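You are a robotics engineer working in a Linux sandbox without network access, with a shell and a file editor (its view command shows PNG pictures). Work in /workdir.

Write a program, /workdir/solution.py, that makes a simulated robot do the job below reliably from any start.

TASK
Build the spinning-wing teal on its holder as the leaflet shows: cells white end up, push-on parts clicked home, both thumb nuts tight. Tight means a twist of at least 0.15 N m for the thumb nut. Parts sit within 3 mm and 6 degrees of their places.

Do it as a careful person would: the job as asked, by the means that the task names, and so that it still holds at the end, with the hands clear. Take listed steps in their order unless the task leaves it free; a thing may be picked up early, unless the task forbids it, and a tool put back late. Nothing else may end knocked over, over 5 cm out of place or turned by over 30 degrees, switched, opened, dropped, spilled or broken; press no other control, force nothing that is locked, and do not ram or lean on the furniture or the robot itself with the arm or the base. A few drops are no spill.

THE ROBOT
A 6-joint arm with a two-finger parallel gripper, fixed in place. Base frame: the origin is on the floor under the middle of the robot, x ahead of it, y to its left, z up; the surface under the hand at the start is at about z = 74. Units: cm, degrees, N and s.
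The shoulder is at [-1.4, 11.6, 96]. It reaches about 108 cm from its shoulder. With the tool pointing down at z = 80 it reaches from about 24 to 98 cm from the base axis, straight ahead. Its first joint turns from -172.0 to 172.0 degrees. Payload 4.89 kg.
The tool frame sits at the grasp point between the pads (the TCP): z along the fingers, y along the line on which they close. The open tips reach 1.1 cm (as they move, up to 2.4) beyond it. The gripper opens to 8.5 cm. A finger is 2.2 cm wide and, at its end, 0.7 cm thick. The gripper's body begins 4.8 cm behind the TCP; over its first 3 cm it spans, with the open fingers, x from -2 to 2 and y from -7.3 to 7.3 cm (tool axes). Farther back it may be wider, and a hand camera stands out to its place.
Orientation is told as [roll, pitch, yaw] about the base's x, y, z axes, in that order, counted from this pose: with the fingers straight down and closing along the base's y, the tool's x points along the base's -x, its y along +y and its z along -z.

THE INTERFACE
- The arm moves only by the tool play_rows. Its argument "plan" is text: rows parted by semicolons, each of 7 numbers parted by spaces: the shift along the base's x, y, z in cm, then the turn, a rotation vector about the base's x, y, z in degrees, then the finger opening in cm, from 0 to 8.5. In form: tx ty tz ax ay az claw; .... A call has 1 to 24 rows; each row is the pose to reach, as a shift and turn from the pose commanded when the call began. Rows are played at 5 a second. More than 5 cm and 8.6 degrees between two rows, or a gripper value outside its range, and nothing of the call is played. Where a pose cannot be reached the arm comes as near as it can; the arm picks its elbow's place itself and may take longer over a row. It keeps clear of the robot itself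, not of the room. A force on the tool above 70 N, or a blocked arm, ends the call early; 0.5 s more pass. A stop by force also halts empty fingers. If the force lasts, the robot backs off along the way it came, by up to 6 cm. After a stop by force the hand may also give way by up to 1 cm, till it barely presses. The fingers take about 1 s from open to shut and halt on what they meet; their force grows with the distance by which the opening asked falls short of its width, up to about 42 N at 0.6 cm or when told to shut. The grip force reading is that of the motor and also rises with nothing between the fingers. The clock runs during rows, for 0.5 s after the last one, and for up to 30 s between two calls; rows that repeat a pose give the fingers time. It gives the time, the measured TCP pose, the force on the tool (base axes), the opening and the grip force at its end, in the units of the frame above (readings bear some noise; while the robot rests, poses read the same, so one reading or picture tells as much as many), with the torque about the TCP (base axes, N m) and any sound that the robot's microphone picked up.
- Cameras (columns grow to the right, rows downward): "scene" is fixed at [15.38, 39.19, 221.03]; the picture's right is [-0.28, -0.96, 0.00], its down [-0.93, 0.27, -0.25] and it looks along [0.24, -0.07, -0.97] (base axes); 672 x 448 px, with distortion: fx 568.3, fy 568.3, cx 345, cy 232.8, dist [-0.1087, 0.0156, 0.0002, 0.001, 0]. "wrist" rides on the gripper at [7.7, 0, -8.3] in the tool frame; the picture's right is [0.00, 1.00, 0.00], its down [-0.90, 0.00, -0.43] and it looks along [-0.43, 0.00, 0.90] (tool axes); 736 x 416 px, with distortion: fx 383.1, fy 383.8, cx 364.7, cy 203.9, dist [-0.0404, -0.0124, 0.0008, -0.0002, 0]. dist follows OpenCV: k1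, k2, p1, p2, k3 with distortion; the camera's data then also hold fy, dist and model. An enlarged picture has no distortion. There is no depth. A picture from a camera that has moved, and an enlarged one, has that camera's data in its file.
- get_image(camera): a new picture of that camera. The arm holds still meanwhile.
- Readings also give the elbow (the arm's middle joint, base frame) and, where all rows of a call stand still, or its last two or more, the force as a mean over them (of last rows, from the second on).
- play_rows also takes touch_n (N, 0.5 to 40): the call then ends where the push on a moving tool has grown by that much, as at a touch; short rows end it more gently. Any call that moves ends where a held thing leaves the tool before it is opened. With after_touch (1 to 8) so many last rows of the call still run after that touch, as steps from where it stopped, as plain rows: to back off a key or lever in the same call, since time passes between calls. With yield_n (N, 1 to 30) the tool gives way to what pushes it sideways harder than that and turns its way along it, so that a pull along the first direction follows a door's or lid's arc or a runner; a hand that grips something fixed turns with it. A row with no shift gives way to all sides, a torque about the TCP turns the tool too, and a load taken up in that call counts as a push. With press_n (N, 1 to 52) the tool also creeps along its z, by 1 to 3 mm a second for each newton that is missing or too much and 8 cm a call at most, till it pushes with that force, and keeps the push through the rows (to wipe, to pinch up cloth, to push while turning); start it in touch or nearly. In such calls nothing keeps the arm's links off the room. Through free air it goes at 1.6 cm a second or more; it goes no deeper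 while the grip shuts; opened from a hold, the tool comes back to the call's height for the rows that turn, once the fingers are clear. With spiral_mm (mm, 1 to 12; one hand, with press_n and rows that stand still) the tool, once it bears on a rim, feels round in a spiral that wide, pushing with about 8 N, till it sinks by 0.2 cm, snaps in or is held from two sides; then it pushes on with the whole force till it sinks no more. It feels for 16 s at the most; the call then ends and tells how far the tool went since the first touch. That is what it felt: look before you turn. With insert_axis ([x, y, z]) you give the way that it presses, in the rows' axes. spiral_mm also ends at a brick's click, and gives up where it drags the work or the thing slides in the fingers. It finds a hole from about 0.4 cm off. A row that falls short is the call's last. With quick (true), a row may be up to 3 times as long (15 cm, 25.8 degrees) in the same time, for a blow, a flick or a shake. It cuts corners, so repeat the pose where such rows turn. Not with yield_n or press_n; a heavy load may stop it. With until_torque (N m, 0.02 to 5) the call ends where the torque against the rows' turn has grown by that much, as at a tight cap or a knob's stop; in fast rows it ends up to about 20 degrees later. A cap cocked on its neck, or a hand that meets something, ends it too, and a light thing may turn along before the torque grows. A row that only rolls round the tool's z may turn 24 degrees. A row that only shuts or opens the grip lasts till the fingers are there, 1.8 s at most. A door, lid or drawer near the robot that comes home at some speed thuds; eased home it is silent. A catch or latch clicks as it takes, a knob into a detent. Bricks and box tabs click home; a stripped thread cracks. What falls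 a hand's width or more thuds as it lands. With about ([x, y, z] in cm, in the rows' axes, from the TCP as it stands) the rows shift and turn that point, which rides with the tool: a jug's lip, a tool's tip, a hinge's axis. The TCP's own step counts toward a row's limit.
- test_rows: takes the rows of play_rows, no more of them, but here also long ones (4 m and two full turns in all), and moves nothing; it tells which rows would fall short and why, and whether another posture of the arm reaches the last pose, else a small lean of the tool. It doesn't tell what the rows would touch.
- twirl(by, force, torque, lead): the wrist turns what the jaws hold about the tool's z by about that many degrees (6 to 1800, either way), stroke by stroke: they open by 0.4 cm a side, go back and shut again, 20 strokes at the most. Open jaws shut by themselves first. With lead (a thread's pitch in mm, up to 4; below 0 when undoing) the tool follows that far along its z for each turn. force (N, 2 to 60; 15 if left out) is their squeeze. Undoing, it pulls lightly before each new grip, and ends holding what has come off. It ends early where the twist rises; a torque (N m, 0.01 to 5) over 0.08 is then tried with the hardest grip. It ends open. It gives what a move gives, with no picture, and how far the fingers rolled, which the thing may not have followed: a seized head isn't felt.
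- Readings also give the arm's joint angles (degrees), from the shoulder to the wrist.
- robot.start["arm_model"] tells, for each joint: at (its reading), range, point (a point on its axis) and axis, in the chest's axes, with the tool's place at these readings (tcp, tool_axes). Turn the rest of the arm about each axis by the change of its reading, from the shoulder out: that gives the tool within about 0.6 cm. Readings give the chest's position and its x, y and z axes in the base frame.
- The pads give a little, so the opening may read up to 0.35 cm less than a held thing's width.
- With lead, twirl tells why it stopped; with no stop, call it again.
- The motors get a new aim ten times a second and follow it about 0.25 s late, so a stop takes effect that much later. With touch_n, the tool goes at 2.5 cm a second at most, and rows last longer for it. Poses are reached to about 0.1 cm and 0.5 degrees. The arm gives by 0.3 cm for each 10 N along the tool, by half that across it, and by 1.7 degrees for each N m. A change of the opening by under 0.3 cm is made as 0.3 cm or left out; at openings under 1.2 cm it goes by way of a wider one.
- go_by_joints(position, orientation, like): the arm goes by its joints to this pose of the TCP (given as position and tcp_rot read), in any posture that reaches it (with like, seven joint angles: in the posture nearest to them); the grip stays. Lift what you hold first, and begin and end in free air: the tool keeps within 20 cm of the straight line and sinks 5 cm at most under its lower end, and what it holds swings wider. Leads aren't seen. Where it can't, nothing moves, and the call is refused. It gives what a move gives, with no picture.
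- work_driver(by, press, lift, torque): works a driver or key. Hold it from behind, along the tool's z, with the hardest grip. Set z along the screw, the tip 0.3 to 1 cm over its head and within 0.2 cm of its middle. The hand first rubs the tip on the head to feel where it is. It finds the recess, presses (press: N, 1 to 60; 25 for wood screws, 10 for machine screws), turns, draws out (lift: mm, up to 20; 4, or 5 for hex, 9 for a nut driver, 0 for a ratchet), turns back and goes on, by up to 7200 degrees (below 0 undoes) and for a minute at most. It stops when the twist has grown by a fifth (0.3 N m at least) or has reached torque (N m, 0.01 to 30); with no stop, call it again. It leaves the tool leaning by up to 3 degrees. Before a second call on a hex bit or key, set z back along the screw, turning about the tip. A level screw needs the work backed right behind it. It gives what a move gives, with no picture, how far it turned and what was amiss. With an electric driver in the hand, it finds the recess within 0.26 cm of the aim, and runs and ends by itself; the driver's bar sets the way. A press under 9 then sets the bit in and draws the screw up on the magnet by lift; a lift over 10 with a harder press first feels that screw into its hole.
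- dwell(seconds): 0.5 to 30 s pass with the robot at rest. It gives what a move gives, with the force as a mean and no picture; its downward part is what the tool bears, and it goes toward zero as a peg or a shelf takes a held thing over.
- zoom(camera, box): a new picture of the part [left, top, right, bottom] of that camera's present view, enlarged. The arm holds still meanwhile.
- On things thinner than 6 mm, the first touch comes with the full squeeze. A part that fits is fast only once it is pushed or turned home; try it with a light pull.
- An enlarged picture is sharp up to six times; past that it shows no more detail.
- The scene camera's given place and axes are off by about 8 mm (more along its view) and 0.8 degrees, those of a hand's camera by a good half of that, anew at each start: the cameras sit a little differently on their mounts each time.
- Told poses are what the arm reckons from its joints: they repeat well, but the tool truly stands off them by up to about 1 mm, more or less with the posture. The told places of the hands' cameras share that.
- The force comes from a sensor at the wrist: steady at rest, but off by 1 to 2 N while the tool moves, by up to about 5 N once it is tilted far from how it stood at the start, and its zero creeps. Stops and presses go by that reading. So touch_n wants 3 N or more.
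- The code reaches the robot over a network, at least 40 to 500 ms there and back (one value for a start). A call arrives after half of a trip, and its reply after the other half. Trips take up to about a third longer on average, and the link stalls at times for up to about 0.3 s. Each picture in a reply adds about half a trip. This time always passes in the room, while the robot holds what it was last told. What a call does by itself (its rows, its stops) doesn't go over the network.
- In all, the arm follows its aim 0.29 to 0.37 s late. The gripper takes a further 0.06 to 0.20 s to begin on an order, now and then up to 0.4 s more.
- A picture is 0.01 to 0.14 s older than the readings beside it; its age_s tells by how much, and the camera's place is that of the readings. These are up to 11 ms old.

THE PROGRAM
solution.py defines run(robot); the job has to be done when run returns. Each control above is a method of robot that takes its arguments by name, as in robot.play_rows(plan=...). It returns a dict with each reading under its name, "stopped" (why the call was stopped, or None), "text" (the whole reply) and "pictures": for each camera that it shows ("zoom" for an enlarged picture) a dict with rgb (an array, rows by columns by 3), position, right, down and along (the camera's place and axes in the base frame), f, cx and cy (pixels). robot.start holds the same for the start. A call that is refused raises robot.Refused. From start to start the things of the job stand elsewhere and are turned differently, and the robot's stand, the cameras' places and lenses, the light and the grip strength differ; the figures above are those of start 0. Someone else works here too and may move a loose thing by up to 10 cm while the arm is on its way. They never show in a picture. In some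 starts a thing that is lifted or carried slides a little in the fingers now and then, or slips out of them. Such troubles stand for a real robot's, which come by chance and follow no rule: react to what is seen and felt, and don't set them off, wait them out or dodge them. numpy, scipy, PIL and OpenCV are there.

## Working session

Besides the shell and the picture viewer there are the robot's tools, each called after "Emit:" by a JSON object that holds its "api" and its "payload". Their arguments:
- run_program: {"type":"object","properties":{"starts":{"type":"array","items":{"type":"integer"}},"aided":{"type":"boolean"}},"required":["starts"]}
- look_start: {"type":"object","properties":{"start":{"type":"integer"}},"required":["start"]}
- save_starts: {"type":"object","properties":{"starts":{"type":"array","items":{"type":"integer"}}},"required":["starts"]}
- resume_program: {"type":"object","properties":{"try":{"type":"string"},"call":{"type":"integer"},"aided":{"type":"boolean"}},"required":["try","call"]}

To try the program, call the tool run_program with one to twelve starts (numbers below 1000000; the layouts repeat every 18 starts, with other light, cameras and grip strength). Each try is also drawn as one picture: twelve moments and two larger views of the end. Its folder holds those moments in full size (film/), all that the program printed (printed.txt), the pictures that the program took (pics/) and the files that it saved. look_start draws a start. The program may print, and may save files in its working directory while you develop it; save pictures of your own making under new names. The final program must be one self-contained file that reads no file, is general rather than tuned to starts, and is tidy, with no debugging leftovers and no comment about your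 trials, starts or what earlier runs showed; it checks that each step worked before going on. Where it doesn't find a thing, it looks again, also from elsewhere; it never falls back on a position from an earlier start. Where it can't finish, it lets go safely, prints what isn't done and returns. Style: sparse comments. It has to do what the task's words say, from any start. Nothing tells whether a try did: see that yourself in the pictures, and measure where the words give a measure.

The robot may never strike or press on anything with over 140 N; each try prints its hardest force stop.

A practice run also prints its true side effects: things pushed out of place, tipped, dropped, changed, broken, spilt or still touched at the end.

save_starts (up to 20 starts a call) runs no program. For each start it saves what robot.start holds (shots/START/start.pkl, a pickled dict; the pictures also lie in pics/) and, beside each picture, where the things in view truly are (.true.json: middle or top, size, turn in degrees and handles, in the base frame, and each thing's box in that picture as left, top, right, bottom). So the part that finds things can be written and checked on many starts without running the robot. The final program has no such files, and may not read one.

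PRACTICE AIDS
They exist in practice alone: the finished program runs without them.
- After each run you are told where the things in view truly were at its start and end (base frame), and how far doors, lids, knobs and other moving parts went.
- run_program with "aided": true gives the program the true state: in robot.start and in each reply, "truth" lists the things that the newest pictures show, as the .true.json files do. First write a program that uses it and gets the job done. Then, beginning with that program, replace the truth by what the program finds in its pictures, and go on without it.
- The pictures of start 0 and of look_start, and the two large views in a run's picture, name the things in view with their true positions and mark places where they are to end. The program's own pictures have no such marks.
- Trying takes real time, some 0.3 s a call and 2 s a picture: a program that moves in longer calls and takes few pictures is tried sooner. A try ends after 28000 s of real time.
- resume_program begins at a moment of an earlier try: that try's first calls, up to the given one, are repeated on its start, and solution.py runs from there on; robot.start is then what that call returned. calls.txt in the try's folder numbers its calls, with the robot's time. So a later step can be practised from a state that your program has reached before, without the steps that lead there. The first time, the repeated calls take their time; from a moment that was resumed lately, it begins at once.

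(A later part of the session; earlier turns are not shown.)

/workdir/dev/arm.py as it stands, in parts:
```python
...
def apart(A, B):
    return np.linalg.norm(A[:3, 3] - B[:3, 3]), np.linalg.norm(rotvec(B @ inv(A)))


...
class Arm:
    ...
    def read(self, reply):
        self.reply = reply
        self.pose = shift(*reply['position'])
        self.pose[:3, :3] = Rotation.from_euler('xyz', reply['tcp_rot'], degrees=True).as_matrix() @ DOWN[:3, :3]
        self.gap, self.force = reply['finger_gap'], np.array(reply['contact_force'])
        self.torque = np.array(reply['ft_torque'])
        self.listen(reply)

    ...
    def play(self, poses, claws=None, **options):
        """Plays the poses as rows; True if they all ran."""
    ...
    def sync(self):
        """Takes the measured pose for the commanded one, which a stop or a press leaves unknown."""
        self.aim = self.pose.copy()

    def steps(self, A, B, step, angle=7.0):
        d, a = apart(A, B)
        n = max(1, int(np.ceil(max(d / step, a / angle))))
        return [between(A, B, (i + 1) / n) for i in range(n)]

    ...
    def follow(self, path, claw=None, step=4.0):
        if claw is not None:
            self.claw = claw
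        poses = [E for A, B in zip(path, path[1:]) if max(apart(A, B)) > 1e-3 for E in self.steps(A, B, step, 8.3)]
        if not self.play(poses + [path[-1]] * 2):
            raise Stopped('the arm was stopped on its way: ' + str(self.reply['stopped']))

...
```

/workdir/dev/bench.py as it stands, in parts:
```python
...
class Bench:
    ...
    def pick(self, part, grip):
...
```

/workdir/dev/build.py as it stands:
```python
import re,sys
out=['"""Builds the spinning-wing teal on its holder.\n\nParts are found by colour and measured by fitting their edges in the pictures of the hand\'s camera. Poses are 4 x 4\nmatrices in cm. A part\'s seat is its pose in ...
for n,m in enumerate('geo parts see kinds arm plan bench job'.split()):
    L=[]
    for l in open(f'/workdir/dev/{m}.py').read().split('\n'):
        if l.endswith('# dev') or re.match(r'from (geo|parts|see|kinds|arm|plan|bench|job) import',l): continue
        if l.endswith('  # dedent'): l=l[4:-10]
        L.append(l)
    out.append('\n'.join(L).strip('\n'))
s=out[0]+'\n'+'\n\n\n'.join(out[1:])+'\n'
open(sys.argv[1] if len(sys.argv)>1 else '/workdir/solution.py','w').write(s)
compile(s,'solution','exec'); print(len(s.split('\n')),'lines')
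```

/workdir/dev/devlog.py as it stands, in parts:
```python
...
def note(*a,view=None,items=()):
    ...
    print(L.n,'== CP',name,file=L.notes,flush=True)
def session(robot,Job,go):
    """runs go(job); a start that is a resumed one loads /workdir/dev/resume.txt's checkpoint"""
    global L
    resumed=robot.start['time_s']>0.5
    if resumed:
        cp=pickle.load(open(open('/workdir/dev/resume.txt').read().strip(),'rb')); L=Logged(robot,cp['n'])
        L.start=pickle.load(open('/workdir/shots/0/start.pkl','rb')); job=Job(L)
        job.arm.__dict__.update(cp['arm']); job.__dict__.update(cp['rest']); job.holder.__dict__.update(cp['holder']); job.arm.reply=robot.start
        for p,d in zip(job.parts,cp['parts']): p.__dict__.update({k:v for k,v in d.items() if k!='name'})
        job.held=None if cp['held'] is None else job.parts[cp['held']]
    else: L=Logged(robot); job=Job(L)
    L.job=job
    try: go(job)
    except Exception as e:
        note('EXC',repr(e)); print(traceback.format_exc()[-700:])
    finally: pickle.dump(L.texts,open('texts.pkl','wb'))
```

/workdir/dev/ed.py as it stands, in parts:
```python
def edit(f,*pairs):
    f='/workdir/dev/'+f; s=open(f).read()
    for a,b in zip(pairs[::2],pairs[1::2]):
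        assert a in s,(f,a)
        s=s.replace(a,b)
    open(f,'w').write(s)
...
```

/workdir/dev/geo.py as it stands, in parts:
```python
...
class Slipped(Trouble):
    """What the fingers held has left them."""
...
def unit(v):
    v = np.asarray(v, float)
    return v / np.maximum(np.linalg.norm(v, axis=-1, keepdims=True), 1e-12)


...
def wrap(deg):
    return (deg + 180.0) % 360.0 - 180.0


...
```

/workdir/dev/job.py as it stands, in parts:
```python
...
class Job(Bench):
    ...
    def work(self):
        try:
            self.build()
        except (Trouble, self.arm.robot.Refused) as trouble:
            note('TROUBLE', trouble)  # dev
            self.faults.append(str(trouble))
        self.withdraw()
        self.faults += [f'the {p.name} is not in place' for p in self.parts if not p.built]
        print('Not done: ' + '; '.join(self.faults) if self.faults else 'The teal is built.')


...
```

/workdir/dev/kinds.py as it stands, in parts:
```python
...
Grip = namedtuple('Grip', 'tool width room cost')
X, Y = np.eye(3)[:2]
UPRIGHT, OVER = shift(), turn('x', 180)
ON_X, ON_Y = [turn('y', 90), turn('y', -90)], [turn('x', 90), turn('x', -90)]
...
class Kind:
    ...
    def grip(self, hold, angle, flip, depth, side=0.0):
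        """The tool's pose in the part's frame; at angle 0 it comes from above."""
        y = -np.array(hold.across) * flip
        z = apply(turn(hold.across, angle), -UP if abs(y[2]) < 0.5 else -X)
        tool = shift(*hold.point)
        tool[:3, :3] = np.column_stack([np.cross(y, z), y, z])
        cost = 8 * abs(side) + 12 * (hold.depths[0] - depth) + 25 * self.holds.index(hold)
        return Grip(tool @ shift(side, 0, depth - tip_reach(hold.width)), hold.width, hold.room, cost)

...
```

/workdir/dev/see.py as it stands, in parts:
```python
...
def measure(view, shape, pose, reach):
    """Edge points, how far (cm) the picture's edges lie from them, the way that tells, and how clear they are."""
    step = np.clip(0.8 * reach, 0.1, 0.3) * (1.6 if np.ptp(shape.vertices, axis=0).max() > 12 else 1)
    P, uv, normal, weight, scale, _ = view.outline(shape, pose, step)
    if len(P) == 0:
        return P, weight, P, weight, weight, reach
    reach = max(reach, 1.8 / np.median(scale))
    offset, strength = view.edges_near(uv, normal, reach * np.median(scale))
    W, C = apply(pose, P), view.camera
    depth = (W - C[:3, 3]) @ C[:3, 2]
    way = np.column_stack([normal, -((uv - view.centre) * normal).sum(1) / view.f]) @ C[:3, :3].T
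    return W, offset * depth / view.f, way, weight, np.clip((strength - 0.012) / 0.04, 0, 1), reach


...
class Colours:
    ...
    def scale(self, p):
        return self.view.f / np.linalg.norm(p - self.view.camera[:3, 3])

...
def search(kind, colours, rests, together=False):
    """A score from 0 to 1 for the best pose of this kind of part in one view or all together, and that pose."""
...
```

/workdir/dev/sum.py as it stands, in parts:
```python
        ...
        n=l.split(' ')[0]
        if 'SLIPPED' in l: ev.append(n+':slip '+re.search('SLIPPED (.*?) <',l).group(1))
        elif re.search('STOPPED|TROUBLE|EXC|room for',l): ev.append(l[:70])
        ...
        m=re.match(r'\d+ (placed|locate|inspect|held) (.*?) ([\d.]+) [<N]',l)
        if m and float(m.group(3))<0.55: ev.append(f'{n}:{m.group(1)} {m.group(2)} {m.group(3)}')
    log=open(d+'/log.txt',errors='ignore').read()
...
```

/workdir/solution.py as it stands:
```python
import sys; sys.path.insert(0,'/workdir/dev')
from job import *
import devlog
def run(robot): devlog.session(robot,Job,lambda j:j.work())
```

Emit:
{"api": "run_program", "payload": {"starts": [67,41,100,101,102,103,104,105,106,107,108,109]}}

```text
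start 67: the program ran to its end; ended at 1050 s after 513 calls; force stops 0; side effects: none; picture: runs/034_start67/film.png
truly, at the start (base frame, cm): battery cell middle [33.7, 14.8, 75.6], turned -140.0 degrees; battery cell middle [37.0, 54.6, 75.6], turned 66.0 degrees; teal tail middle [56.9, -7.5, 74.4], turned -17.0 degrees; back shell middle [51.3, 39.0, 77.2], turned -180.0 degrees; belly shell middle [44.1, 25.0, 78.5], turned 7.0 degrees; wing motor middle [42.9, -6.6, 76.2], turned -119.0 degrees; battery bridge middle [48.5, 55.4, 74.5], turned -171.0 degrees; remote receiver middle [31.9, -11.5, 74.6], turned -104.0 degrees; thumb nut middle [70.4, 36.7, 74.7], turned -22.0 degrees; thumb nut middle [43.8, 47.7, 74.7], turned 105.0 degrees; teal head middle [37.9, 7.0, 75.7], turned 56.0 degrees; decoy wing middle [40.0, -21.8, 76.0], turned 2.0 degrees; decoy wing middle [50.3, -24.0, 76.0], turned 0.0 degrees; leaflet middle [74.6, 2.2, 87.3], turned -97.0 degrees
truly, at the end (base frame, cm): teal tail middle [62.0, 8.9, 81.5], turned -180.0 degrees; back shell middle [49.9, 9.0, 85.2], turned 180.0 degrees; belly shell middle [49.6, 9.0, 82.5], turned 180.0 degrees; thumb nut middle [59.6, 9.0, 85.2], turned -69.0 degrees; thumb nut middle [43.0, 9.0, 86.4], turned 57.0 degrees; teal head middle [37.1, 9.1, 86.4], turned 179.0 degrees; decoy wing middle [48.2, -5.1, 82.0], turned 0.0 degrees; decoy wing middle [48.2, 23.1, 82.0], turned 180.0 degrees; leaflet middle [74.6, 2.2, 87.3], turned -97.0 degrees
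The teal is built.

start 41: the program ran to its end; ended at 1143 s after 528 calls; force stops 0; side effects: none; picture: runs/034_start41/film.png
truly, at the start (base frame, cm): battery cell middle [34.8, 35.2, 75.6], turned -59.0 degrees; battery cell middle [38.3, 69.4, 75.6], turned -41.0 degrees; teal tail middle [37.1, 4.5, 74.4], turned -15.0 degrees; back shell middle [62.6, 52.0, 77.2], turned -168.0 degrees; belly shell middle [54.5, 27.9, 78.5], turned -175.0 degrees; wing motor middle [47.9, 2.8, 76.2], turned -64.0 degrees; battery bridge middle [39.3, 62.4, 74.5], turned -178.0 degrees; remote receiver middle [34.8, -11.6, 74.6], turned -143.0 degrees; thumb nut middle [48.4, 67.6, 74.7], turned -62.0 degrees; thumb nut middle [70.5, 67.3, 74.7], turned 75.0 degrees; teal head middle [69.1, 8.1, 75.7], turned 124.0 degrees; decoy wing middle [44.3, -14.0, 76.0], turned 0.0 degrees; decoy wing middle [53.8, -14.5, 76.0], turned -1.0 degrees
truly, at the end (base frame, cm): teal tail middle [67.0, 18.9, 81.5], turned 180.0 degrees; back shell middle [54.8, 19.0, 85.2], turned 180.0 degrees; belly shell middle [54.6, 19.0, 82.5], turned 180.0 degrees; thumb nut middle [64.6, 19.0, 85.2], turned -135.0 degrees; thumb nut middle [48.0, 19.0, 86.4], turned 73.0 degrees; teal head middle [41.9, 18.9, 86.4], turned 180.0 degrees; decoy wing middle [53.1, 4.9, 82.0], turned 0.0 degrees; decoy wing middle [53.3, 33.1, 82.0], turned 180.0 degrees; leaflet middle [87.5, 16.7, 87.3], turned -92.0 degrees
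The teal is built.

start 100: the program ran to its end; ended at 1155 s after 523 calls; force stops 0; side effects: none; picture: runs/034_start100/film.png
truly, at the start (base frame, cm): battery cell middle [64.1, 19.0, 75.6], turned -6.0 degrees; battery cell middle [63.5, 63.3, 75.6], turned -88.0 degrees; teal tail middle [68.7, -20.0, 74.4], turned 179.0 degrees; back shell middle [57.1, 45.8, 77.2], turned -2.0 degrees; belly shell middle [55.3, 31.6, 78.5], turned 176.0 degrees; wing motor middle [49.0, 5.0, 76.2], turned -66.0 degrees; battery bridge middle [38.3, 57.3, 74.5], turned -5.0 degrees; remote receiver middle [36.1, 24.8, 74.6], turned 126.0 degrees; thumb nut middle [37.8, 48.0, 74.7], turned 147.0 degrees; thumb nut middle [34.0, 66.7, 74.7], turned -69.0 degrees; teal head middle [71.3, 14.4, 75.7], turned -172.0 degrees; decoy wing middle [44.9, -17.5, 76.0], turned 5.0 degrees; decoy wing middle [55.3, -19.0, 76.0], turned 0.0 degrees; leaflet middle [87.0, 10.8, 87.3], turned -90.0 degrees
truly, at the end (base frame, cm): teal tail middle [67.0, 14.1, 81.5], turned -180.0 degrees; back shell middle [54.9, 14.0, 85.2], turned -180.0 degrees; belly shell middle [54.6, 14.0, 82.5], turned -180.0 degrees; thumb nut middle [64.6, 14.0, 85.2], turned 75.0 degrees; thumb nut middle [48.0, 14.0, 86.4], turned -175.0 degrees; teal head middle [42.0, 14.0, 86.4], turned 180.0 degrees; decoy wing middle [53.2, -0.1, 82.0], turned 0.0 degrees; decoy wing middle [53.2, 28.1, 82.0], turned -180.0 degrees; leaflet middle [87.0, 10.8, 87.3], turned -90.0 degrees
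The teal is built.

start 101: the program ran to its end; ended at 1024 s after 503 calls; force stops 0; side effects: none; picture: runs/034_start101/film.png
truly, at the start (base frame, cm): battery cell middle [47.3, 43.9, 75.6], turned -21.0 degrees; battery cell middle [43.3, 67.9, 75.6], turned 151.0 degrees; teal tail middle [55.5, 8.0, 74.4], turned -27.0 degrees; back shell middle [65.0, 56.5, 77.2], turned 180.0 degrees; belly shell middle [60.1, 34.5, 78.5], turned 2.0 degrees; wing motor middle [54.6, 18.4, 76.2], turned 102.0 degrees; battery bridge middle [62.0, 73.9, 74.5], turned -158.0 degrees; remote receiver middle [65.6, 13.2, 74.6], turned -49.0 degrees; thumb nut middle [44.7, 58.8, 74.7], turned 173.0 degrees; thumb nut middle [54.2, 67.0, 74.7], turned -110.0 degrees; teal head middle [76.7, 2.5, 75.7], turned 153.0 degrees; decoy wing middle [54.0, -7.5, 76.0], turned -3.0 degrees; decoy wing middle [65.3, -9.0, 76.0], turned 0.0 degrees
truly, at the end (base frame, cm): teal tail middle [77.0, 23.9, 81.5], turned 180.0 degrees; back shell middle [64.9, 24.0, 85.2], turned 180.0 degrees; belly shell middle [64.6, 24.0, 82.5], turned 180.0 degrees; thumb nut middle [58.0, 24.0, 86.4], turned 98.0 degrees; thumb nut middle [74.6, 24.0, 85.2], turned 177.0 degrees; teal head middle [52.1, 24.0, 86.4], turned 179.0 degrees; decoy wing middle [63.3, 38.1, 82.0], turned 180.0 degrees; decoy wing middle [63.1, 9.9, 82.0], turned 0.0 degrees; leaflet middle [92.6, 32.1, 87.3], turned -91.0 degrees
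The teal is built.

start 102: the program ran to its end; ended at 1032 s after 483 calls; force stops 0; side effects: none; picture: runs/034_start102/film.png
truly, at the start (base frame, cm): battery cell middle [35.4, 7.1, 75.6], turned 75.0 degrees; battery cell middle [56.7, 59.4, 75.6], turned -61.0 degrees; teal tail middle [47.2, 2.7, 74.4], turned 91.0 degrees; back shell middle [56.2, 47.2, 77.2], turned 174.0 degrees; belly shell middle [50.6, 30.0, 78.5], turned -180.0 degrees; wing motor middle [45.8, 14.1, 76.2], turned -106.0 degrees; battery bridge middle [35.5, 42.6, 74.5], turned -25.0 degrees; remote receiver middle [57.2, 2.9, 74.6], turned -179.0 degrees; thumb nut middle [38.3, 59.1, 74.7], turned -75.0 degrees; thumb nut middle [66.0, 62.5, 74.7], turned 87.0 degrees; teal head middle [77.3, -15.6, 75.7], turned -166.0 degrees; decoy wing middle [45.6, -19.2, 76.0], turned 4.0 degrees; decoy wing middle [55.3, -19.0, 76.0], turned 0.0 degrees; leaflet middle [82.9, 13.3, 87.3], turned -79.0 degrees
truly, at the end (base frame, cm): teal tail middle [67.0, 14.0, 81.5], turned -180.0 degrees; back shell middle [54.9, 13.9, 85.2], turned 180.0 degrees; belly shell middle [54.6, 14.0, 82.5], turned 180.0 degrees; thumb nut middle [48.0, 14.1, 86.4], turned -144.0 degrees; thumb nut middle [64.6, 14.0, 85.2], turned 14.0 degrees; teal head middle [42.0, 13.9, 86.4], turned 180.0 degrees; decoy wing middle [53.1, 0.0, 82.0], turned 0.0 degrees; decoy wing middle [53.3, 28.1, 82.0], turned 180.0 degrees; leaflet middle [82.9, 13.3, 87.3], turned -79.0 degrees
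The teal is built.

start 103: the program ran to its end; ended at 1115 s after 489 calls; force stops 0; side effects: none; picture: runs/034_start103/film.png
truly, at the start (base frame, cm): battery cell middle [33.7, 14.8, 75.6], turned -140.0 degrees; battery cell middle [37.0, 54.6, 75.6], turned 66.0 degrees; teal tail middle [56.9, -7.5, 74.4], turned -17.0 degrees; back shell middle [51.3, 39.0, 77.2], turned -180.0 degrees; belly shell middle [44.1, 25.0, 78.5], turned 7.0 degrees; wing motor middle [42.9, -6.6, 76.2], turned -119.0 degrees; battery bridge middle [48.5, 55.4, 74.5], turned -171.0 degrees; remote receiver middle [31.9, -11.5, 74.6], turned -104.0 degrees; thumb nut middle [70.4, 36.7, 74.7], turned -22.0 degrees; thumb nut middle [43.8, 47.7, 74.7], turned 105.0 degrees; teal head middle [37.9, 7.0, 75.7], turned 56.0 degrees; decoy wing middle [40.0, -21.8, 76.0], turned 2.0 degrees; decoy wing middle [50.3, -24.0, 76.0], turned 0.0 degrees
truly, at the end (base frame, cm): teal tail middle [62.1, 8.9, 81.5], turned 179.0 degrees; back shell middle [49.9, 9.0, 85.2], turned 180.0 degrees; belly shell middle [49.6, 9.0, 82.5], turned 180.0 degrees; thumb nut middle [59.6, 9.0, 85.2], turned -68.0 degrees; thumb nut middle [43.0, 9.0, 86.4], turned 36.0 degrees; teal head middle [37.1, 9.0, 86.4], turned 179.0 degrees; decoy wing middle [48.1, -5.1, 82.0], turned 0.0 degrees; decoy wing middle [48.3, 23.1, 82.0], turned 180.0 degrees; leaflet middle [74.6, 2.2, 87.3], turned -97.0 degrees
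The teal is built.

start 104: the program ran to its end; ended at 981 s after 456 calls; force stops 0; side effects: none; picture: runs/034_start104/film.png
truly, at the start (base frame, cm): battery cell middle [47.3, 49.9, 75.6], turned 158.0 degrees; battery cell middle [41.8, 58.5, 75.6], turned -106.0 degrees; teal tail middle [74.1, 14.6, 74.4], turned 80.0 degrees; back shell middle [65.1, 59.8, 77.2], turned -171.0 degrees; belly shell middle [49.7, 30.7, 78.5], turned 49.0 degrees; wing motor middle [40.2, -0.1, 76.2], turned -8.0 degrees; battery bridge middle [43.9, 64.9, 74.5], turned -76.0 degrees; remote receiver middle [59.3, 10.5, 74.6], turned 54.0 degrees; thumb nut middle [64.6, 73.0, 74.7], turned -49.0 degrees; thumb nut middle [36.0, 59.2, 74.7], turned -20.0 degrees; teal head middle [72.9, 2.3, 75.7], turned -170.0 degrees; decoy wing middle [50.5, -7.4, 76.0], turned 2.0 degrees; decoy wing middle [60.3, -9.0, 76.0], turned 0.0 degrees
truly, at the end (base frame, cm): teal tail middle [72.1, 24.1, 81.5], turned -180.0 degrees; back shell middle [59.8, 23.9, 85.2], turned -180.0 degrees; belly shell middle [59.6, 24.0, 82.5], turned -180.0 degrees; thumb nut middle [69.6, 24.0, 85.2], turned -122.0 degrees; thumb nut middle [53.0, 24.0, 86.4], turned -91.0 degrees; teal head middle [47.0, 23.8, 86.4], turned -180.0 degrees; decoy wing middle [58.2, 9.9, 82.0], turned 0.0 degrees; decoy wing middle [58.2, 38.1, 82.0], turned -180.0 degrees; leaflet middle [92.3, 18.9, 87.3], turned -92.0 degrees
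The teal is built.

start 105: the program ran to its end; ended at 995 s after 468 calls; force stops 0; side effects: none; picture: runs/034_start105/film.png
truly, at the start (base frame, cm): battery cell middle [33.2, 39.6, 75.6], turned -34.0 degrees; battery cell middle [46.7, 55.7, 75.6], turned -124.0 degrees; teal tail middle [65.6, 1.7, 74.4], turned 122.0 degrees; back shell middle [52.2, 43.4, 77.2], turned -178.0 degrees; belly shell middle [39.3, 21.5, 78.5], turned 61.0 degrees; wing motor middle [55.8, 0.1, 76.2], turned -167.0 degrees; battery bridge middle [63.9, 56.3, 74.5], turned -21.0 degrees; remote receiver middle [66.0, 20.1, 74.6], turned 145.0 degrees; thumb nut middle [40.7, 54.7, 74.7], turned 37.0 degrees; thumb nut middle [41.1, 60.8, 74.7], turned 34.0 degrees; teal head middle [63.8, 28.5, 75.7], turned 28.0 degrees; decoy wing middle [39.6, -17.8, 76.0], turned 0.0 degrees; decoy wing middle [50.4, -17.9, 76.0], turned -2.0 degrees; leaflet middle [81.7, 14.0, 87.3], turned -90.0 degrees
truly, at the end (base frame, cm): teal tail middle [62.0, 14.0, 81.5], turned -180.0 degrees; back shell middle [49.8, 14.1, 85.2], turned -180.0 degrees; belly shell middle [49.6, 14.0, 82.5], turned -180.0 degrees; thumb nut middle [59.6, 14.0, 85.2], turned -36.0 degrees; thumb nut middle [43.0, 14.0, 86.4], turned -32.0 degrees; teal head middle [37.0, 14.0, 86.4], turned 180.0 degrees; decoy wing middle [48.2, 28.1, 82.0], turned -180.0 degrees; decoy wing middle [48.2, -0.1, 82.0], turned 0.0 degrees; leaflet middle [81.7, 14.0, 87.3], turned -90.0 degrees
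The teal is built.

start 106: the program ran to its end; ended at 929 s after 476 calls; force stops 0; side effects: none; picture: runs/034_start106/film.png
truly, at the start (base frame, cm): battery cell middle [32.5, 46.6, 75.6], turned 71.0 degrees; battery cell middle [33.3, 53.6, 75.6], turned -173.0 degrees; teal tail middle [60.7, 10.1, 74.4], turned 83.0 degrees; back shell middle [52.7, 53.6, 77.2], turned -180.0 degrees; belly shell middle [57.4, 39.8, 78.5], turned 180.0 degrees; wing motor middle [35.3, 37.1, 76.2], turned 98.0 degrees; battery bridge middle [29.7, 67.8, 74.5], turned 157.0 degrees; remote receiver middle [66.2, -0.3, 74.6], turned -178.0 degrees; thumb nut middle [30.2, 60.3, 74.7], turned -158.0 degrees; thumb nut middle [60.7, 68.8, 74.7], turned 147.0 degrees; teal head middle [67.6, 27.7, 75.7], turned -178.0 degrees; decoy wing middle [39.3, -9.0, 76.0], turned 0.0 degrees; decoy wing middle [49.8, -9.4, 76.0], turned 0.0 degrees
truly, at the end (base frame, cm): teal tail middle [62.0, 24.1, 81.5], turned -180.0 degrees; back shell middle [49.9, 24.0, 85.2], turned -180.0 degrees; belly shell middle [49.6, 24.0, 82.5], turned -180.0 degrees; thumb nut middle [43.0, 24.0, 86.4], turned 114.0 degrees; thumb nut middle [59.6, 24.0, 85.2], turned 88.0 degrees; teal head middle [37.1, 24.0, 86.4], turned 180.0 degrees; decoy wing middle [48.2, 10.0, 82.0], turned 0.0 degrees; decoy wing middle [48.2, 38.1, 82.0], turned -180.0 degrees; leaflet middle [83.0, 29.1, 87.3], turned -89.0 degrees
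The teal is built.

start 107: the program ran to its end; ended at 1099 s after 541 calls; force stops 0; side effects: none; picture: runs/034_start107/film.png
truly, at the start (base frame, cm): battery cell middle [38.3, 38.3, 75.6], turned -21.0 degrees; battery cell middle [42.3, 55.2, 75.6], turned -100.0 degrees; teal tail middle [49.8, 8.4, 74.4], turned 34.0 degrees; back shell middle [54.8, 60.7, 77.2], turned 81.0 degrees; belly shell middle [62.8, 34.9, 78.5], turned -12.0 degrees; wing motor middle [44.0, 0.5, 76.2], turned -92.0 degrees; battery bridge middle [41.1, 64.7, 74.5], turned 112.0 degrees; remote receiver middle [60.7, 10.4, 74.6], turned 36.0 degrees; thumb nut middle [41.9, 46.7, 74.7], turned -40.0 degrees; thumb nut middle [82.0, 57.5, 74.7], turned -130.0 degrees; teal head middle [68.9, 9.5, 75.7], turned -82.0 degrees; decoy wing middle [49.3, -14.0, 76.0], turned 0.0 degrees; decoy wing middle [60.5, -13.1, 76.0], turned -6.0 degrees
truly, at the end (base frame, cm): teal tail middle [72.0, 19.0, 81.5], turned 180.0 degrees; back shell middle [59.9, 19.0, 85.2], turned -180.0 degrees; belly shell middle [59.6, 19.0, 82.5], turned -180.0 degrees; thumb nut middle [53.0, 19.0, 86.4], turned -111.0 degrees; thumb nut middle [69.6, 19.0, 85.2], turned 165.0 degrees; teal head middle [47.1, 18.9, 86.4], turned -179.0 degrees; decoy wing middle [58.2, 4.9, 82.0], turned 0.0 degrees; decoy wing middle [58.2, 33.1, 82.0], turned -180.0 degrees; leaflet middle [90.7, 11.7, 87.3], turned -93.0 degrees
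The teal is built.

start 108: the program ran to its end; ended at 959 s after 482 calls; force stops 0; side effects: none; picture: runs/034_start108/film.png
truly, at the start (base frame, cm): battery cell middle [47.8, 23.0, 75.6], turned -154.0 degrees; battery cell middle [43.1, 47.4, 75.6], turned -53.0 degrees; teal tail middle [74.8, 35.1, 74.4], turned -8.0 degrees; back shell middle [73.6, 50.7, 77.2], turned 172.0 degrees; belly shell middle [55.8, 34.7, 78.5], turned -178.0 degrees; wing motor middle [74.5, 23.7, 76.2], turned -14.0 degrees; battery bridge middle [71.2, 62.7, 74.5], turned -67.0 degrees; remote receiver middle [69.7, 2.3, 74.6], turned -139.0 degrees; thumb nut middle [47.7, 58.5, 74.7], turned 144.0 degrees; thumb nut middle [44.7, 64.1, 74.7], turned -7.0 degrees; teal head middle [56.7, 4.8, 75.7], turned 74.0 degrees; decoy wing middle [49.3, -14.0, 76.0], turned 0.0 degrees; decoy wing middle [60.3, -14.0, 76.0], turned 0.0 degrees
truly, at the end (base frame, cm): teal tail middle [72.1, 18.9, 81.5], turned -179.0 degrees; back shell middle [59.9, 19.0, 85.2], turned 179.0 degrees; belly shell middle [59.6, 19.0, 82.5], turned 179.0 degrees; thumb nut middle [53.0, 19.1, 86.4], turned 69.0 degrees; thumb nut middle [69.6, 18.9, 85.2], turned -84.0 degrees; teal head middle [47.0, 19.1, 86.4], turned 179.0 degrees; decoy wing middle [58.0, 5.0, 82.0], turned -1.0 degrees; decoy wing middle [58.4, 33.1, 82.0], turned 179.0 degrees; leaflet middle [92.7, 18.1, 87.3], turned -92.0 degrees
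The teal is built.

start 109: the program ran to its end; ended at 1118 s after 560 calls; force stops 0; side effects: none; picture: runs/034_start109/film.png
truly, at the start (base frame, cm): battery cell middle [61.2, 41.7, 75.6], turned -128.0 degrees; battery cell middle [73.1, 76.7, 75.6], turned -125.0 degrees; teal tail middle [77.9, 29.8, 74.4], turned -86.0 degrees; back shell middle [77.5, 55.0, 77.2], turned -179.0 degrees; belly shell middle [47.3, 30.1, 78.5], turned -76.0 degrees; wing motor middle [47.4, 7.3, 76.2], turned -129.0 degrees; battery bridge middle [72.9, 40.0, 74.5], turned -11.0 degrees; remote receiver middle [79.3, 18.9, 74.6], turned 171.0 degrees; thumb nut middle [58.0, 60.5, 74.7], turned -54.0 degrees; thumb nut middle [48.6, 57.6, 74.7], turned 16.0 degrees; teal head middle [62.1, 10.9, 75.7], turned 97.0 degrees; decoy wing middle [54.2, -9.2, 76.0], turned 1.0 degrees; decoy wing middle [65.3, -9.0, 76.0], turned 0.0 degrees
truly, at the end (base frame, cm): teal tail middle [77.0, 24.0, 81.5], turned 180.0 degrees; back shell middle [64.8, 24.1, 85.2], turned 180.0 degrees; belly shell middle [64.6, 24.0, 82.5], turned -180.0 degrees; thumb nut middle [74.6, 24.0, 85.2], turned -123.0 degrees; thumb nut middle [58.0, 24.0, 86.4], turned 34.0 degrees; teal head middle [52.0, 24.0, 86.4], turned 180.0 degrees; decoy wing middle [63.2, 38.1, 82.0], turned -180.0 degrees; decoy wing middle [63.2, 9.9, 82.0], turned 0.0 degrees; leaflet middle [97.1, 22.7, 87.3], turned -89.0 degrees
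The teal is built.
```

```bash
cd /workdir; python3 dev/sum.py 034 | cut -c1-260; grep -h ' tight ' runs/034_start{67,41,100,101,108}/notes.txt | cut -d' ' -f1,3- | sed 's/None//; s/0\././g' | cut -c1-110
```

```text
start100 touch 14 tight 4 | 222:locate back shell 0.15; 236:slip back shell; 474:spiral head; clicks 7 0 0
start101 touch 14 tight 4 | 67:locate wing motor 0.02; clicks 7 0 0
start102 touch 14 tight 4 | clicks 7 0 0
start103 touch 16 tight 4 | 217:locate back shell 0.08; clicks 7 0 0
start104 touch 14 tight 4 | 385:locate head 0.52; clicks 7 0 0
start105 touch 14 tight 4 | clicks 7 0 0
start106 touch 16 tight 4 | 287:locate rear thumb nut 0.00; clicks 7 0 0
start107 touch 15 tight 4 | 117:slip front cell; 131:slip front cell; 466:locate head 0.51; clicks 7 0 0
start108 touch 15 tight 4 | clicks 7 0 0
start109 touch 22 tight 4 | 75:locate receiver 0.52; 122:spiral rece; 242:held back shell 0.47; 254:slip front thumb nut; clicks 7 0 0
start41 touch 15 tight 4 | 50:locate wing motor 0.01; 75:locate receiver 0.53; 209:slip front thumb nut; clicks 7 0 0
start67 touch 15 tight 4 | 24:locate head 0.42; 84:locate receiver 0.54; 93:slip receiver; 170:slip battery bridge; 236:locate back shell 0.10; 464:slip right wing; clicks 7 0 0
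338 [.20 .23] -.02 34.00 [-.40 1.90 1.40] 
343 [.22 .28] -.03 33.90 [-1.90 .50 1.40] 
431 [.15 .20 .20 .22 .34] -.00 33.70 [-.20 -1.20 1.30] 
439 [.15 .12 .06 .19 .26] -.03 34.20 [-.10 -1.60 2.20] 
334 [.12 .20 .22 .26] .00 31.10 [.10 .20 1.20] 
342 [.19 .14 .06 .20 .26] -.01 3.40 [.30 .70 1.20] 
428 [.17 .23] .01 3.90 [.50 .00 1.00] 
434 [.21 .22 .31] .02 31.20 [.70 -1.60 1.20] 
345 [.15 .13 .25] .02 35.60 [2.60 -3.10 .40] 
352 [.13 .07 .20 .31] .03 36.30 [2.60 -1.30 .10] 
439 [.14 .20 .19 .28] .03 35.90 [-.20 -1.80 .70] 
443 [.23] .05 35.40 [-.10 -.40 .40] 
318 [.18 .20 .26] -.01 4.60 [.50 .20 .90] 
322 [.29] .00 41.30 [-1.00 -.50 2.60] 
410 [.17 .11 .22 .18 .30] -.01 41.10 [.30 -.10 .00] 
414 [.34] -.01 41.00 [.60 -.60 .20] 
308 [.15 .17 .19 .21 .29] .00 35.50 [.90 .40 .10] 
312 [.36] -.01 35.60 [.30 .50 .70] 
399 [.13 .15 .23] .02 35.50 [-3.40 1.10 .30] 
403 [.27] .01 36.00 [1.10 2.00 .30] 
```

View /workdir/runs/034_start108/film.png

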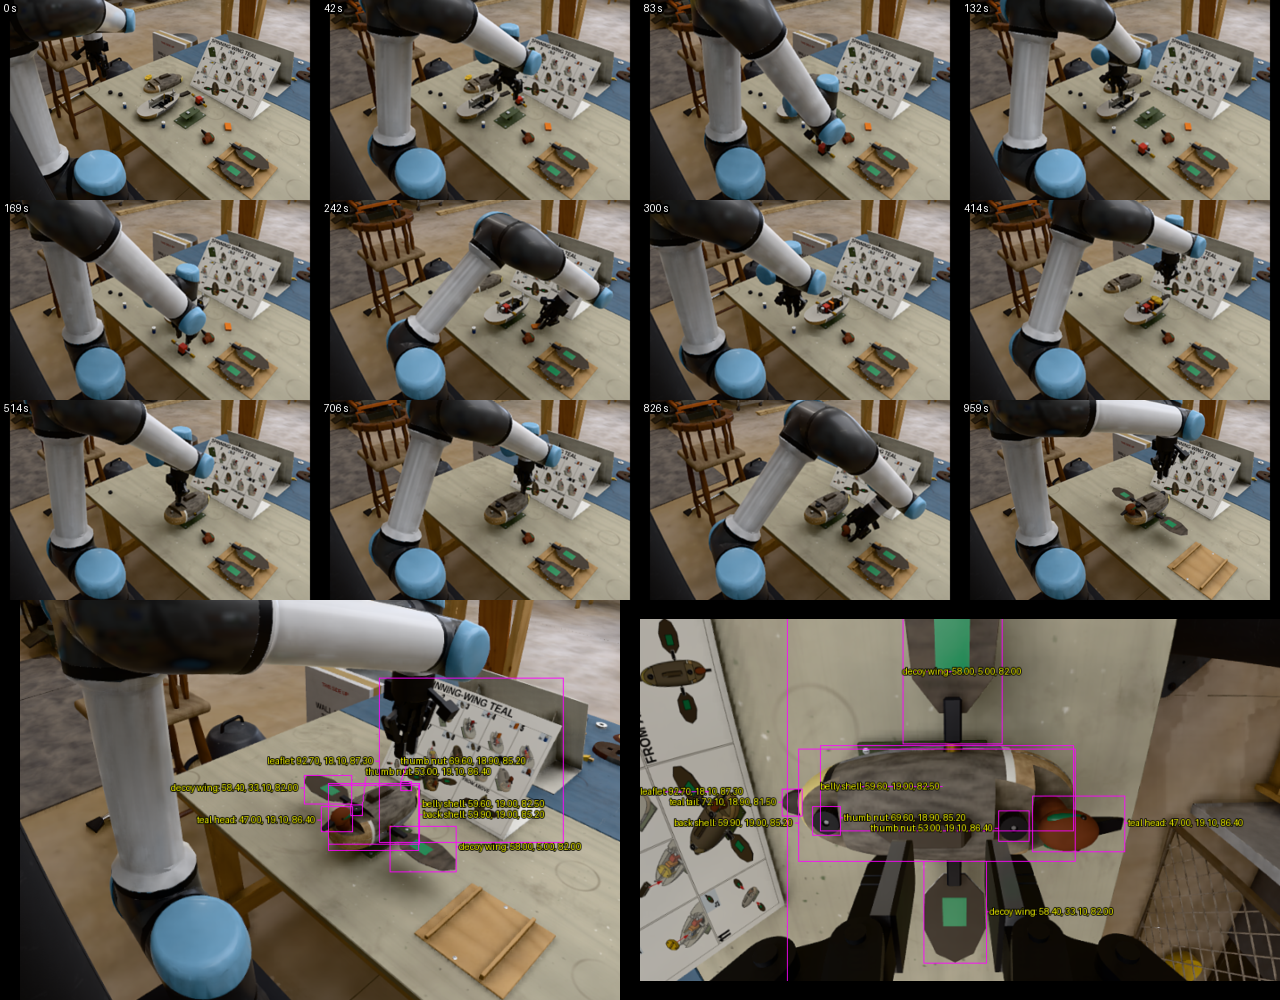

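```bash
cd /workdir; python3 dev/build.py /tmp/final.py; cat dev/geo.py; python3 -m pyflakes /tmp/final.py 2>&1 | head; awk 'length>125{print FILENAME":"NR": "length}' /tmp/final.py | wc -l; python3 - <<'E'
import re,ast
s=open('/tmp/final.py').read()
t=ast.parse(s)
names={n.name for n in ast.walk(t) if isinstance(n,(ast.FunctionDef,ast.ClassDef))}|{n.id for n in ast.walk(t) if isinstance(n,ast.Name)}|{n.attr for n in ast.walk(t) if isinstance(n,ast.Attribute) and isinstance(n.ctx,ast.Store)}|{a.asname or a.name for n in ast.walk(t) if isinstance(n,(ast.Import,ast.ImportFrom)) for a in n.names}|{a.arg for n in ast.walk(t) if isinstance(n,ast.arguments) for a in n.args}
print([n for n in names if len(re.findall(r'\b'+n+r'\b',s))<2])
E
```

```text
1724 lines
from collections import namedtuple
from contextlib import suppress
from functools import cached_property, lru_cache
from itertools import islice

import numpy as np
import cv2
from scipy.interpolate import CubicSpline
from scipy.spatial import ConvexHull, cKDTree
from scipy.spatial.transform import Rotation

UP = np.array([0.0, 0.0, 1.0])
TABLE = 74.0
Solid = namedtuple('Solid', 'planes points middle radius paint')


class Trouble(Exception):
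    """A step did not work out."""


class Slipped(Trouble):
    """What the fingers held has left them."""


class Stopped(Trouble):
    """The arm has met something on its way."""


def unit(v):
    v = np.asarray(v, float)
    return v / np.maximum(np.linalg.norm(v, axis=-1, keepdims=True), 1e-12)


def shift(x=0.0, y=0.0, z=0.0):
    T = np.eye(4)
    T[:3, 3] = x, y, z
    return T


def turn(axis, deg):
    T = np.eye(4)
    axis = np.eye(3)['xyz'.index(axis)] if isinstance(axis, str) else unit(axis)
    T[:3, :3] = Rotation.from_rotvec(axis * deg, degrees=True).as_matrix()
    return T


def twist(v):
    T = shift(*v[:3])
    T[:3, :3] = Rotation.from_rotvec(v[3:]).as_matrix()
    return T


def inv(T):
    return np.linalg.inv(T)


def apply(T, P):
    return np.asarray(P, float) @ T[:3, :3].T + T[:3, 3]


def rotvec(T):
    return Rotation.from_matrix(T[:3, :3]).as_rotvec(degrees=True)


def heading(v):
    return np.degrees(np.arctan2(v[1], v[0]))


def wrap(deg):
    return (deg + 180.0) % 360.0 - 180.0


def ring(x, y, z, r, n=20):
    a = 2 * np.pi * np.arange(n) / n
    return np.column_stack([x + r * np.cos(a), y + r * np.sin(a), np.full(n, float(z))])


def rect(x0, x1, y0, y1, z):
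    return np.array([(x0, y0, z), (x1, y0, z), (x1, y1, z), (x0, y1, z)], float)


def mirrored(half, z):
    """A closed outline from its half on the +y side."""
    pts = list(half) + [(x, -y) for x, y in reversed(half) if y != 0]
    return np.array([(x, y, z) for x, y in pts], float)


def box(x0, x1, y0, y1, z0, z1, c=0.0):
    if c == 0:
        return np.vstack([rect(x0, x1, y0, y1, z0), rect(x0, x1, y0, y1, z1)])
    return np.vstack([box(x0, x1, y0 + c, y1 - c, z0 + c, z1 - c), box(x0 + c, x1 - c, y0, y1, z0 + c, z1 - c),
                      box(x0 + c, x1 - c, y0 + c, y1 - c, z0, z1)])


def lathe(x, y, *profile):
    """A round solid from (z, radius) pairs."""
    return np.vstack([ring(x, y, z, r) for z, r in profile])


class Shape:
    """A part as convex solids, with the edges and colours that it shows."""

    def __init__(self):
        self.vertices, self.edges, self.solids, self.patches = np.zeros((0, 3)), [], [], []
        self.samples = {}

    def solid(self, pts, paint=None, edges=True, crease=35.0, floor=-np.inf):
        hull = ConvexHull(pts)
        planes, middle = hull.equations, (pts.min(0) + pts.max(0)) / 2
        self.solids.append(Solid(np.unique(planes.round(6), axis=0), pts, middle,
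                                 np.linalg.norm(pts - middle, axis=1).max(), paint))
        base, self.vertices = len(self.vertices), np.vstack([self.vertices, pts])
        for f, others in enumerate(hull.neighbors if edges else []):
            for k, g in enumerate(others):
                bend = planes[f, :3] @ planes[g, :3]
                i, j = np.delete(hull.simplices[f], k)
                if f < g and bend < 0.9999 and max(pts[i, 2], pts[j, 2]) > floor:
                    self.edges.append((base + i, base + j, *planes[f, :3], *planes[g, :3],
                                       bend > np.cos(np.radians(crease))))
        return self

    def line(self, pts, normal=UP, closed=True):
        base, self.vertices = len(self.vertices), np.vstack([self.vertices, pts])
        for i in range(len(pts) - (not closed)):
            self.edges.append((base + i, base + (i + 1) % len(pts), *normal, *normal, False))
        return self

    def patch(self, pts, paint, normal=UP):
        self.patches.append((pts, paint, np.array(normal)))
        return self

    @cached_property
    def middle(self):
        return (self.vertices.min(0) + self.vertices.max(0)) / 2

    @cached_property
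    def paints(self):
        return sorted({s.paint for s in self.solids if s.paint} | {p[1] for p in self.patches if p[1]})

    @cached_property
    def skin(self):
        """Points along all edges of the solids."""
        out = []
        for solid in self.solids:
            faces = ConvexHull(solid.points).simplices
            out.append(solid.points)
            for a, b in solid.points[np.unique(np.sort(np.vstack([faces[:, :2], faces[:, 1:], faces[:, ::2]])), axis=0)]:
                out.append(np.linspace(a, b, int(np.linalg.norm(b - a) / max(0.35, solid.radius / 8)) + 2)[1:-1])
        P = np.vstack(out)
        return P[np.unique((P / 0.25).round(), axis=0, return_index=True)[1]]

    @cached_property
    def radius(self):
        return np.linalg.norm(self.vertices - self.middle, axis=1).max()

    def within(self, P, margin):
        P = P[np.linalg.norm(P - self.middle, axis=1) < self.radius + margin]
        for planes, _, middle, radius, _ in self.solids if len(P) else ():
            near = P[np.linalg.norm(P - middle, axis=1) < radius + margin]
            if ((near @ planes[:, :3].T + planes[:, 3]).max(1) < margin).any():
                return True
        return False

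    def sampled(self, step):
        if step not in self.samples:
            E = np.array(self.edges, float)
            ends = E[:, :2].astype(int)
            length = np.linalg.norm(self.vertices[ends[:, 1]] - self.vertices[ends[:, 0]], axis=1)
            count = np.maximum(1, np.round(length / step)).astype(int)
            e = np.repeat(np.arange(len(E)), count)
            t = np.concatenate([(np.arange(n) + 0.5) / n for n in count])
            self.samples[step] = (ends[e], t[:, None], E[e, 2:5], E[e, 5:8], E[e, 8] > 0,
                                  np.minimum(1.0, length / count / step)[e])
        return self.samples[step]

    def hides(self, eye, P, margin=-0.02):
        hidden = np.zeros(len(P), bool)
        sight = unit(P - eye)
        for planes, _, middle, radius, _ in self.solids:
            k = np.flatnonzero(np.linalg.norm(np.cross(sight, middle - eye), axis=1) < radius + abs(margin))
            a = P[k] @ planes[:, :3].T + planes[:, 3] - margin
            b = planes[:, :3] @ eye + planes[:, 3] - margin
            with np.errstate(divide='ignore', invalid='ignore'):
                s = a / (a - b)
            enter = np.where((a > 0) & (b <= 0), s, 0).max(1)
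            leave = np.where((a <= 0) & (b > 0), s, 1).min(1)
            hidden[k] |= (enter < leave) & ~((a > 0) & (b > 0)).any(1)
        return hidden

    def visible(self, eye, step):
        """Points, directions and weights of the edges that show from eye, with their sample numbers."""
        ends, t, n1, n2, smooth, weight = self.sampled(step)
        a, b = self.vertices[ends[:, 0]], self.vertices[ends[:, 1]]
        P = a + t * (b - a)
        sight = unit(eye - P)
        f1, f2 = (sight * n1).sum(1), (sight * n2).sum(1)
        k = np.flatnonzero(np.where(smooth, f1 * f2 < 0, np.maximum(f1, f2) > 0.1))
        k = k[~self.hides(eye, P[k])]
        return P[k], unit(b - a)[k], weight[k], k


def collides(shape, pose, others, margin):
    """Whether the shape comes within margin of any of the other shapes, given with their poses."""
    for other, at in others:
        T = inv(at) @ pose
        if np.linalg.norm(apply(T, shape.middle) - other.middle) < shape.radius + other.radius + margin:
            if other.within(apply(T, shape.skin), margin) or shape.within(apply(inv(T), other.skin), margin):
                return True
    return False


def lowest(shape, pose):
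    return (shape.vertices @ pose[2, :3]).min() + pose[2, 3]


class View:
    """A picture without distortion, with the pose of the tool that carried the camera."""

    def __init__(self, pic, tool, mount, blockers=()):
        self.rgb, self.f, self.centre = pic['rgb'], pic['f'], np.array([pic['cx'], pic['cy']])
        self.tool, self.mount, self.blockers = tool, mount, list(blockers)
        self.size = np.array(self.rgb.shape[1::-1])
        self.tone = cv2.GaussianBlur(np.sqrt(self.rgb.astype(np.float32) / 255 + 0.02), (0, 0), 0.9)

    @property
    def camera(self):
        return self.tool @ self.mount

    def project(self, P):
        Q = apply(inv(self.camera), P)
        return self.f * Q[..., :2] / np.maximum(Q[..., 2:], 0.5) + self.centre

    def on_plane(self, uv, z):
        uv = np.asarray(uv, float)
        C = self.camera
        ray = np.concatenate([(uv - self.centre) / self.f, np.ones(uv.shape[:-1] + (1,))], -1) @ C[:3, :3].T
        return C[:3, 3] + ray * (z - C[2, 3]) / np.minimum(ray[..., 2:], -1e-3)

    def at(self, image, P):
        """The image's values where these points show, and 0 for those out of view."""
        uv = np.clip(np.rint(self.project(P)), -1, self.size).astype(int) + 1
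        return np.pad(image, 1)[uv[..., 1], uv[..., 0]]

    def grain(self, blur):
        """Each pixel's edge direction as a complex number of twice its angle and of size 0 to 1."""
        slope = cv2.Sobel(self.tone, -1, 1, 0) + 1j * cv2.Sobel(self.tone, -1, 0, 1)
        square = (slope ** 2).sum(2)
        x, y, size = (cv2.GaussianBlur(k, (0, 0), max(blur, 0.5)) for k in (square.real, square.imag, abs(square)))
        return (x + 1j * y) / (size + 0.02 / max(blur, 1))

    def outline(self, shape, pose, step):
        """The shape's edge points in view: own frame, pixel, normal in the picture, weight, pixels per cm."""
        eye = self.camera[:3, 3]
        P, D, w, k = shape.visible(apply(inv(pose), eye), step)
        W = apply(pose, P)
        uv = self.project(W)
        scale = self.f / np.linalg.norm(W - eye, axis=1)
        d = (self.project(apply(pose, P + 0.01 * D)) - uv) * 100
        ok = ((uv > 5) & (uv < self.size - 6)).all(1) & (np.linalg.norm(d, axis=1) > 0.25 * scale)
        for other, at in self.blockers:
            if other is not shape:
                ok[ok] = ~other.hides(apply(inv(at), eye), apply(inv(at), W[ok]), 0.05)
        return P[ok], uv[ok], unit(d[ok])[:, ::-1] * [1, -1], w[ok], scale[ok], k[ok]

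    def edges_near(self, uv, normal, reach):
        """For each point, the offset along its normal (pixels) and the strength of the likeliest edge."""
        n = int(np.ceil(reach)) + 2
        offs = np.arange(-n, n + 1, dtype=float)
        along = normal[:, ::-1] * [1, -1]
        profile = 0
        for side in (-2, 0, 2):
            xy = ((uv + side * along)[:, None] + offs[:, None] * normal[:, None]).astype(np.float32)
            profile = profile + cv2.remap(self.tone, xy[..., 0], xy[..., 1], cv2.INTER_LINEAR,
                                          borderMode=cv2.BORDER_REPLICATE) / 3
        g = np.linalg.norm(profile[:, 2:] - profile[:, :-2], axis=2)
        mid, offs = g[:, 1:-1], offs[2:-2]
        peak = (mid >= g[:, :-2]) & (mid >= g[:, 2:])
        best = (peak * np.minimum(mid, 0.15) * np.exp(-(offs / reach) ** 2)).argmax(1)
        i = np.arange(len(uv))
        lo, top, hi = g[i, best], g[i, best + 1], g[i, best + 2]
        sub = np.clip(0.5 * (hi - lo) / np.maximum(2 * top - lo - hi, 1e-6), -0.5, 0.5)
        return offs[best] + sub, top * peak[i, best]


def hull_line(radii, z, x0=0.0, stretch=2.4, n=64):
    """A smooth symmetric outline from radii at even angles, nose to tail."""
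    a = np.linspace(0, np.pi, len(radii))
    t = np.linspace(-np.pi, np.pi, n, endpoint=False)
    r = CubicSpline(a, radii, bc_type='clamped')(abs(t))
    return np.column_stack([x0 + stretch * r * np.cos(t), r * np.sin(t), np.full(n, float(z))])
python3.13: No module named pyflakes
6
['wrap', 'tuple', 'isinstance', '__getitem__', 'iter', 'run', 'Y', 'reversed', 'Exception', 'bool', 'property', 'print', 'super']
```

```bash
cd /workdir; python3 - <<'E'
import re,glob,numpy as np
for d in sorted(glob.glob('runs/03[034]_*')):
    L=open(d+'/log.txt').read().split('\n'); last=None
    for i,l in enumerate(L):
        if l.startswith('# pick'):
            m=re.search(r'time_s=([\d.]+).*?position=\[(.*?)\]',L[i-1]); last=(float(m.group(1)),np.array(eval(m.group(2))))
        if l.startswith('# SLIPPED'):
            m=re.search(r'time_s=([\d.]+).*?position=\[(.*?)\]',L[i-1]); p=np.array(eval(m.group(2)))-last[1]
            print('%s dt%.1f xy%.0f z%.0f'%(l.split('<')[0].split()[-1][:5],float(m.group(1))-last[0],np.hypot(*p[:2]),p[2]),end='; ')
E
```

```text
cell dt4.3 xy16 z7; wing dt3.2 xy11 z5; bridg dt3.6 xy11 z9; cell dt3.0 xy8 z12; cell dt6.9 xy10 z6; shell dt3.0 xy5 z8; nut dt3.8 xy22 z10; shell dt4.0 xy4 z8; motor dt3.4 xy5 z14; bridg dt5.7 xy41 z10; shell dt3.7 xy10 z13; wing dt3.8 xy16 z6; motor dt3.2 xy1 z10; motor dt2.9 xy1 z10; recei dt4.8 xy1 z9; recei dt3.4 xy1 z10; nut dt6.0 xy42 z15; nut dt4.1 xy10 z15; head dt1.7 xy0 z2; wing dt3.6 xy1 z15; nut dt3.2 xy6 z10; wing dt3.7 xy13 z5; nut dt4.5 xy21 z15; nut dt4.1 xy17 z10; head dt6.7 xy1 z6; recei dt6.1 xy3 z12; shell dt5.6 xy13 z15; cell dt4.6 xy26 z12; cell dt2.9 xy1 z9; nut dt4.7 xy32 z14; nut dt5.2 xy31 z3; recei dt8.6 xy16 z8; bridg dt2.9 xy1 z10; wing dt1.6 xy0 z2; 
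```

```bash
cd /workdir/dev; python3 - <<'E'
from ed import *
edit('geo.py', '''def wrap(deg):
    return (deg + 180.0) % 360.0 - 180.0


''', '',
"def hull_line(radii, z, x0=0.0, stretch=2.4, n=64):", "def hull_line(radii, z, n=64):",
"[x0 + stretch * r * np.cos(t),", "[2.4 * r * np.cos(t),",
'''show from eye, with their sample numbers."""''', '''show from eye."""''',
"return P[k], unit(b - a)[k], weight[k], k", "return P[k], unit(b - a)[k], weight[k]",
"P, D, w, k = shape.visible", "P, D, w = shape.visible",
"w[ok], scale[ok], k[ok]", "w[ok], scale[ok]",
"import numpy as np\nimport cv2\n", "import cv2\nimport numpy as np\n")
edit('see.py', "P, uv, normal, weight, scale, _ = view", "P, uv, normal, weight, scale = view")
edit('kinds.py', "X, Y = np.eye(3)[:2]\n", "", "if abs(y[2]) < 0.5 else -X)", "if abs(y[2]) < 0.5 else (-1, 0, 0))")
edit('job.py', "        except (Trouble, self.arm.robot.Refused) as trouble:\n            note('TROUBLE', trouble)  # dev\n",
 "        except Exception as trouble:\n            note('TROUBLE', trouble)  # dev\n            if not isinstance(trouble, Trouble): import traceback; print(traceback.format_exc()[-600:])  # dev\n")
edit('devlog.py', "    L.job=job\n", """    L.job=job
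    if os.path.exists('/workdir/dev/drops.txt'): add_drops(job,float(open('/workdir/dev/drops.txt').read()))
""", "def session(", '''def add_drops(job,p):
    """practice only: opens the fingers at a random moment of a carry, to try the recovery"""
    from geo import Slipped
    from arm import apart
    arm=job.arm; rng=np.random.default_rng(int(abs(job.arm.lens['rgb'].astype(int).sum()))); follow,pick=arm.follow,job.pick; fresh=[False]; count={}
    def npick(*a):
        r=pick(*a); fresh[0]=r; return r
    def nfollow(path,claw=None,step=4.0):
        if job.held and fresh[0]:
            fresh[0]=False
            if rng.random()<p and count.get(job.held.name,0)<2:
                count[job.held.name]=count.get(job.held.name,0)+1
                poses=[E for A,B in zip(path,path[1:]) if max(apart(A,B))>1e-3 for E in arm.steps(A,B,step,8.3)]+[path[-1]]*2
                k=int(rng.integers(0,min(len(poses)-2,21)+1)); poses=poses[:k+3]
                note('DROP',job.held.name,k,poses[min(k+1,len(poses)-1)][:3,3]-job.duck[:3,3])
                arm.play(poses,[0.]*k+[min(8.5,arm.holding+2)]*(len(poses)-k)); arm.sync()
                raise Slipped()
        return follow(path,claw,step)
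    arm.follow,job.pick=nfollow,npick
def session(''')
edit('sum.py', "if 'SLIPPED' in l: ev.append(n+':slip '+re.search('SLIPPED (.*?) <',l).group(1))", "if 'SLIPPED' in l: ev.append(n+':~'+re.search('SLIPPED (.*?) <',l).group(1).replace(' shell','').split()[-1])",
"if m and float(m.group(3))<0.55:", "if m and float(m.group(3))<0.5:")
E
grep -n "wrap\|\bX\b" job.py bench.py plan.py arm.py kinds.py see.py parts.py | head; cat devsol.py; echo 0.4 > drops.txt; sh m.sh | cut -c1-150 | grep -c '~\|TROUBLE\|REACH\|Error'
```

```text
import sys; sys.path.insert(0,'/workdir/dev')
from job import *
import devlog
def run(robot): devlog.session(robot,Job,lambda j:j.work())
1
```

```bash
cd /workdir/dev; cat /tmp/m1.txt /tmp/m2.txt | grep '~\|TROUBLE\|REACH\|Error' | cut -c1-400; wc -l /tmp/m1.txt /tmp/m2.txt
```

```text
12 11s 1468 wing motor~holder moto>0@66,-2 bell moto rece>0@64,0 rece44>45@64,-2 rece cell brid tail back nut head9>8@64,-18 head44>45@66,-19 head wing
   9 /tmp/m1.txt
   9 /tmp/m2.txt
  18 total
```

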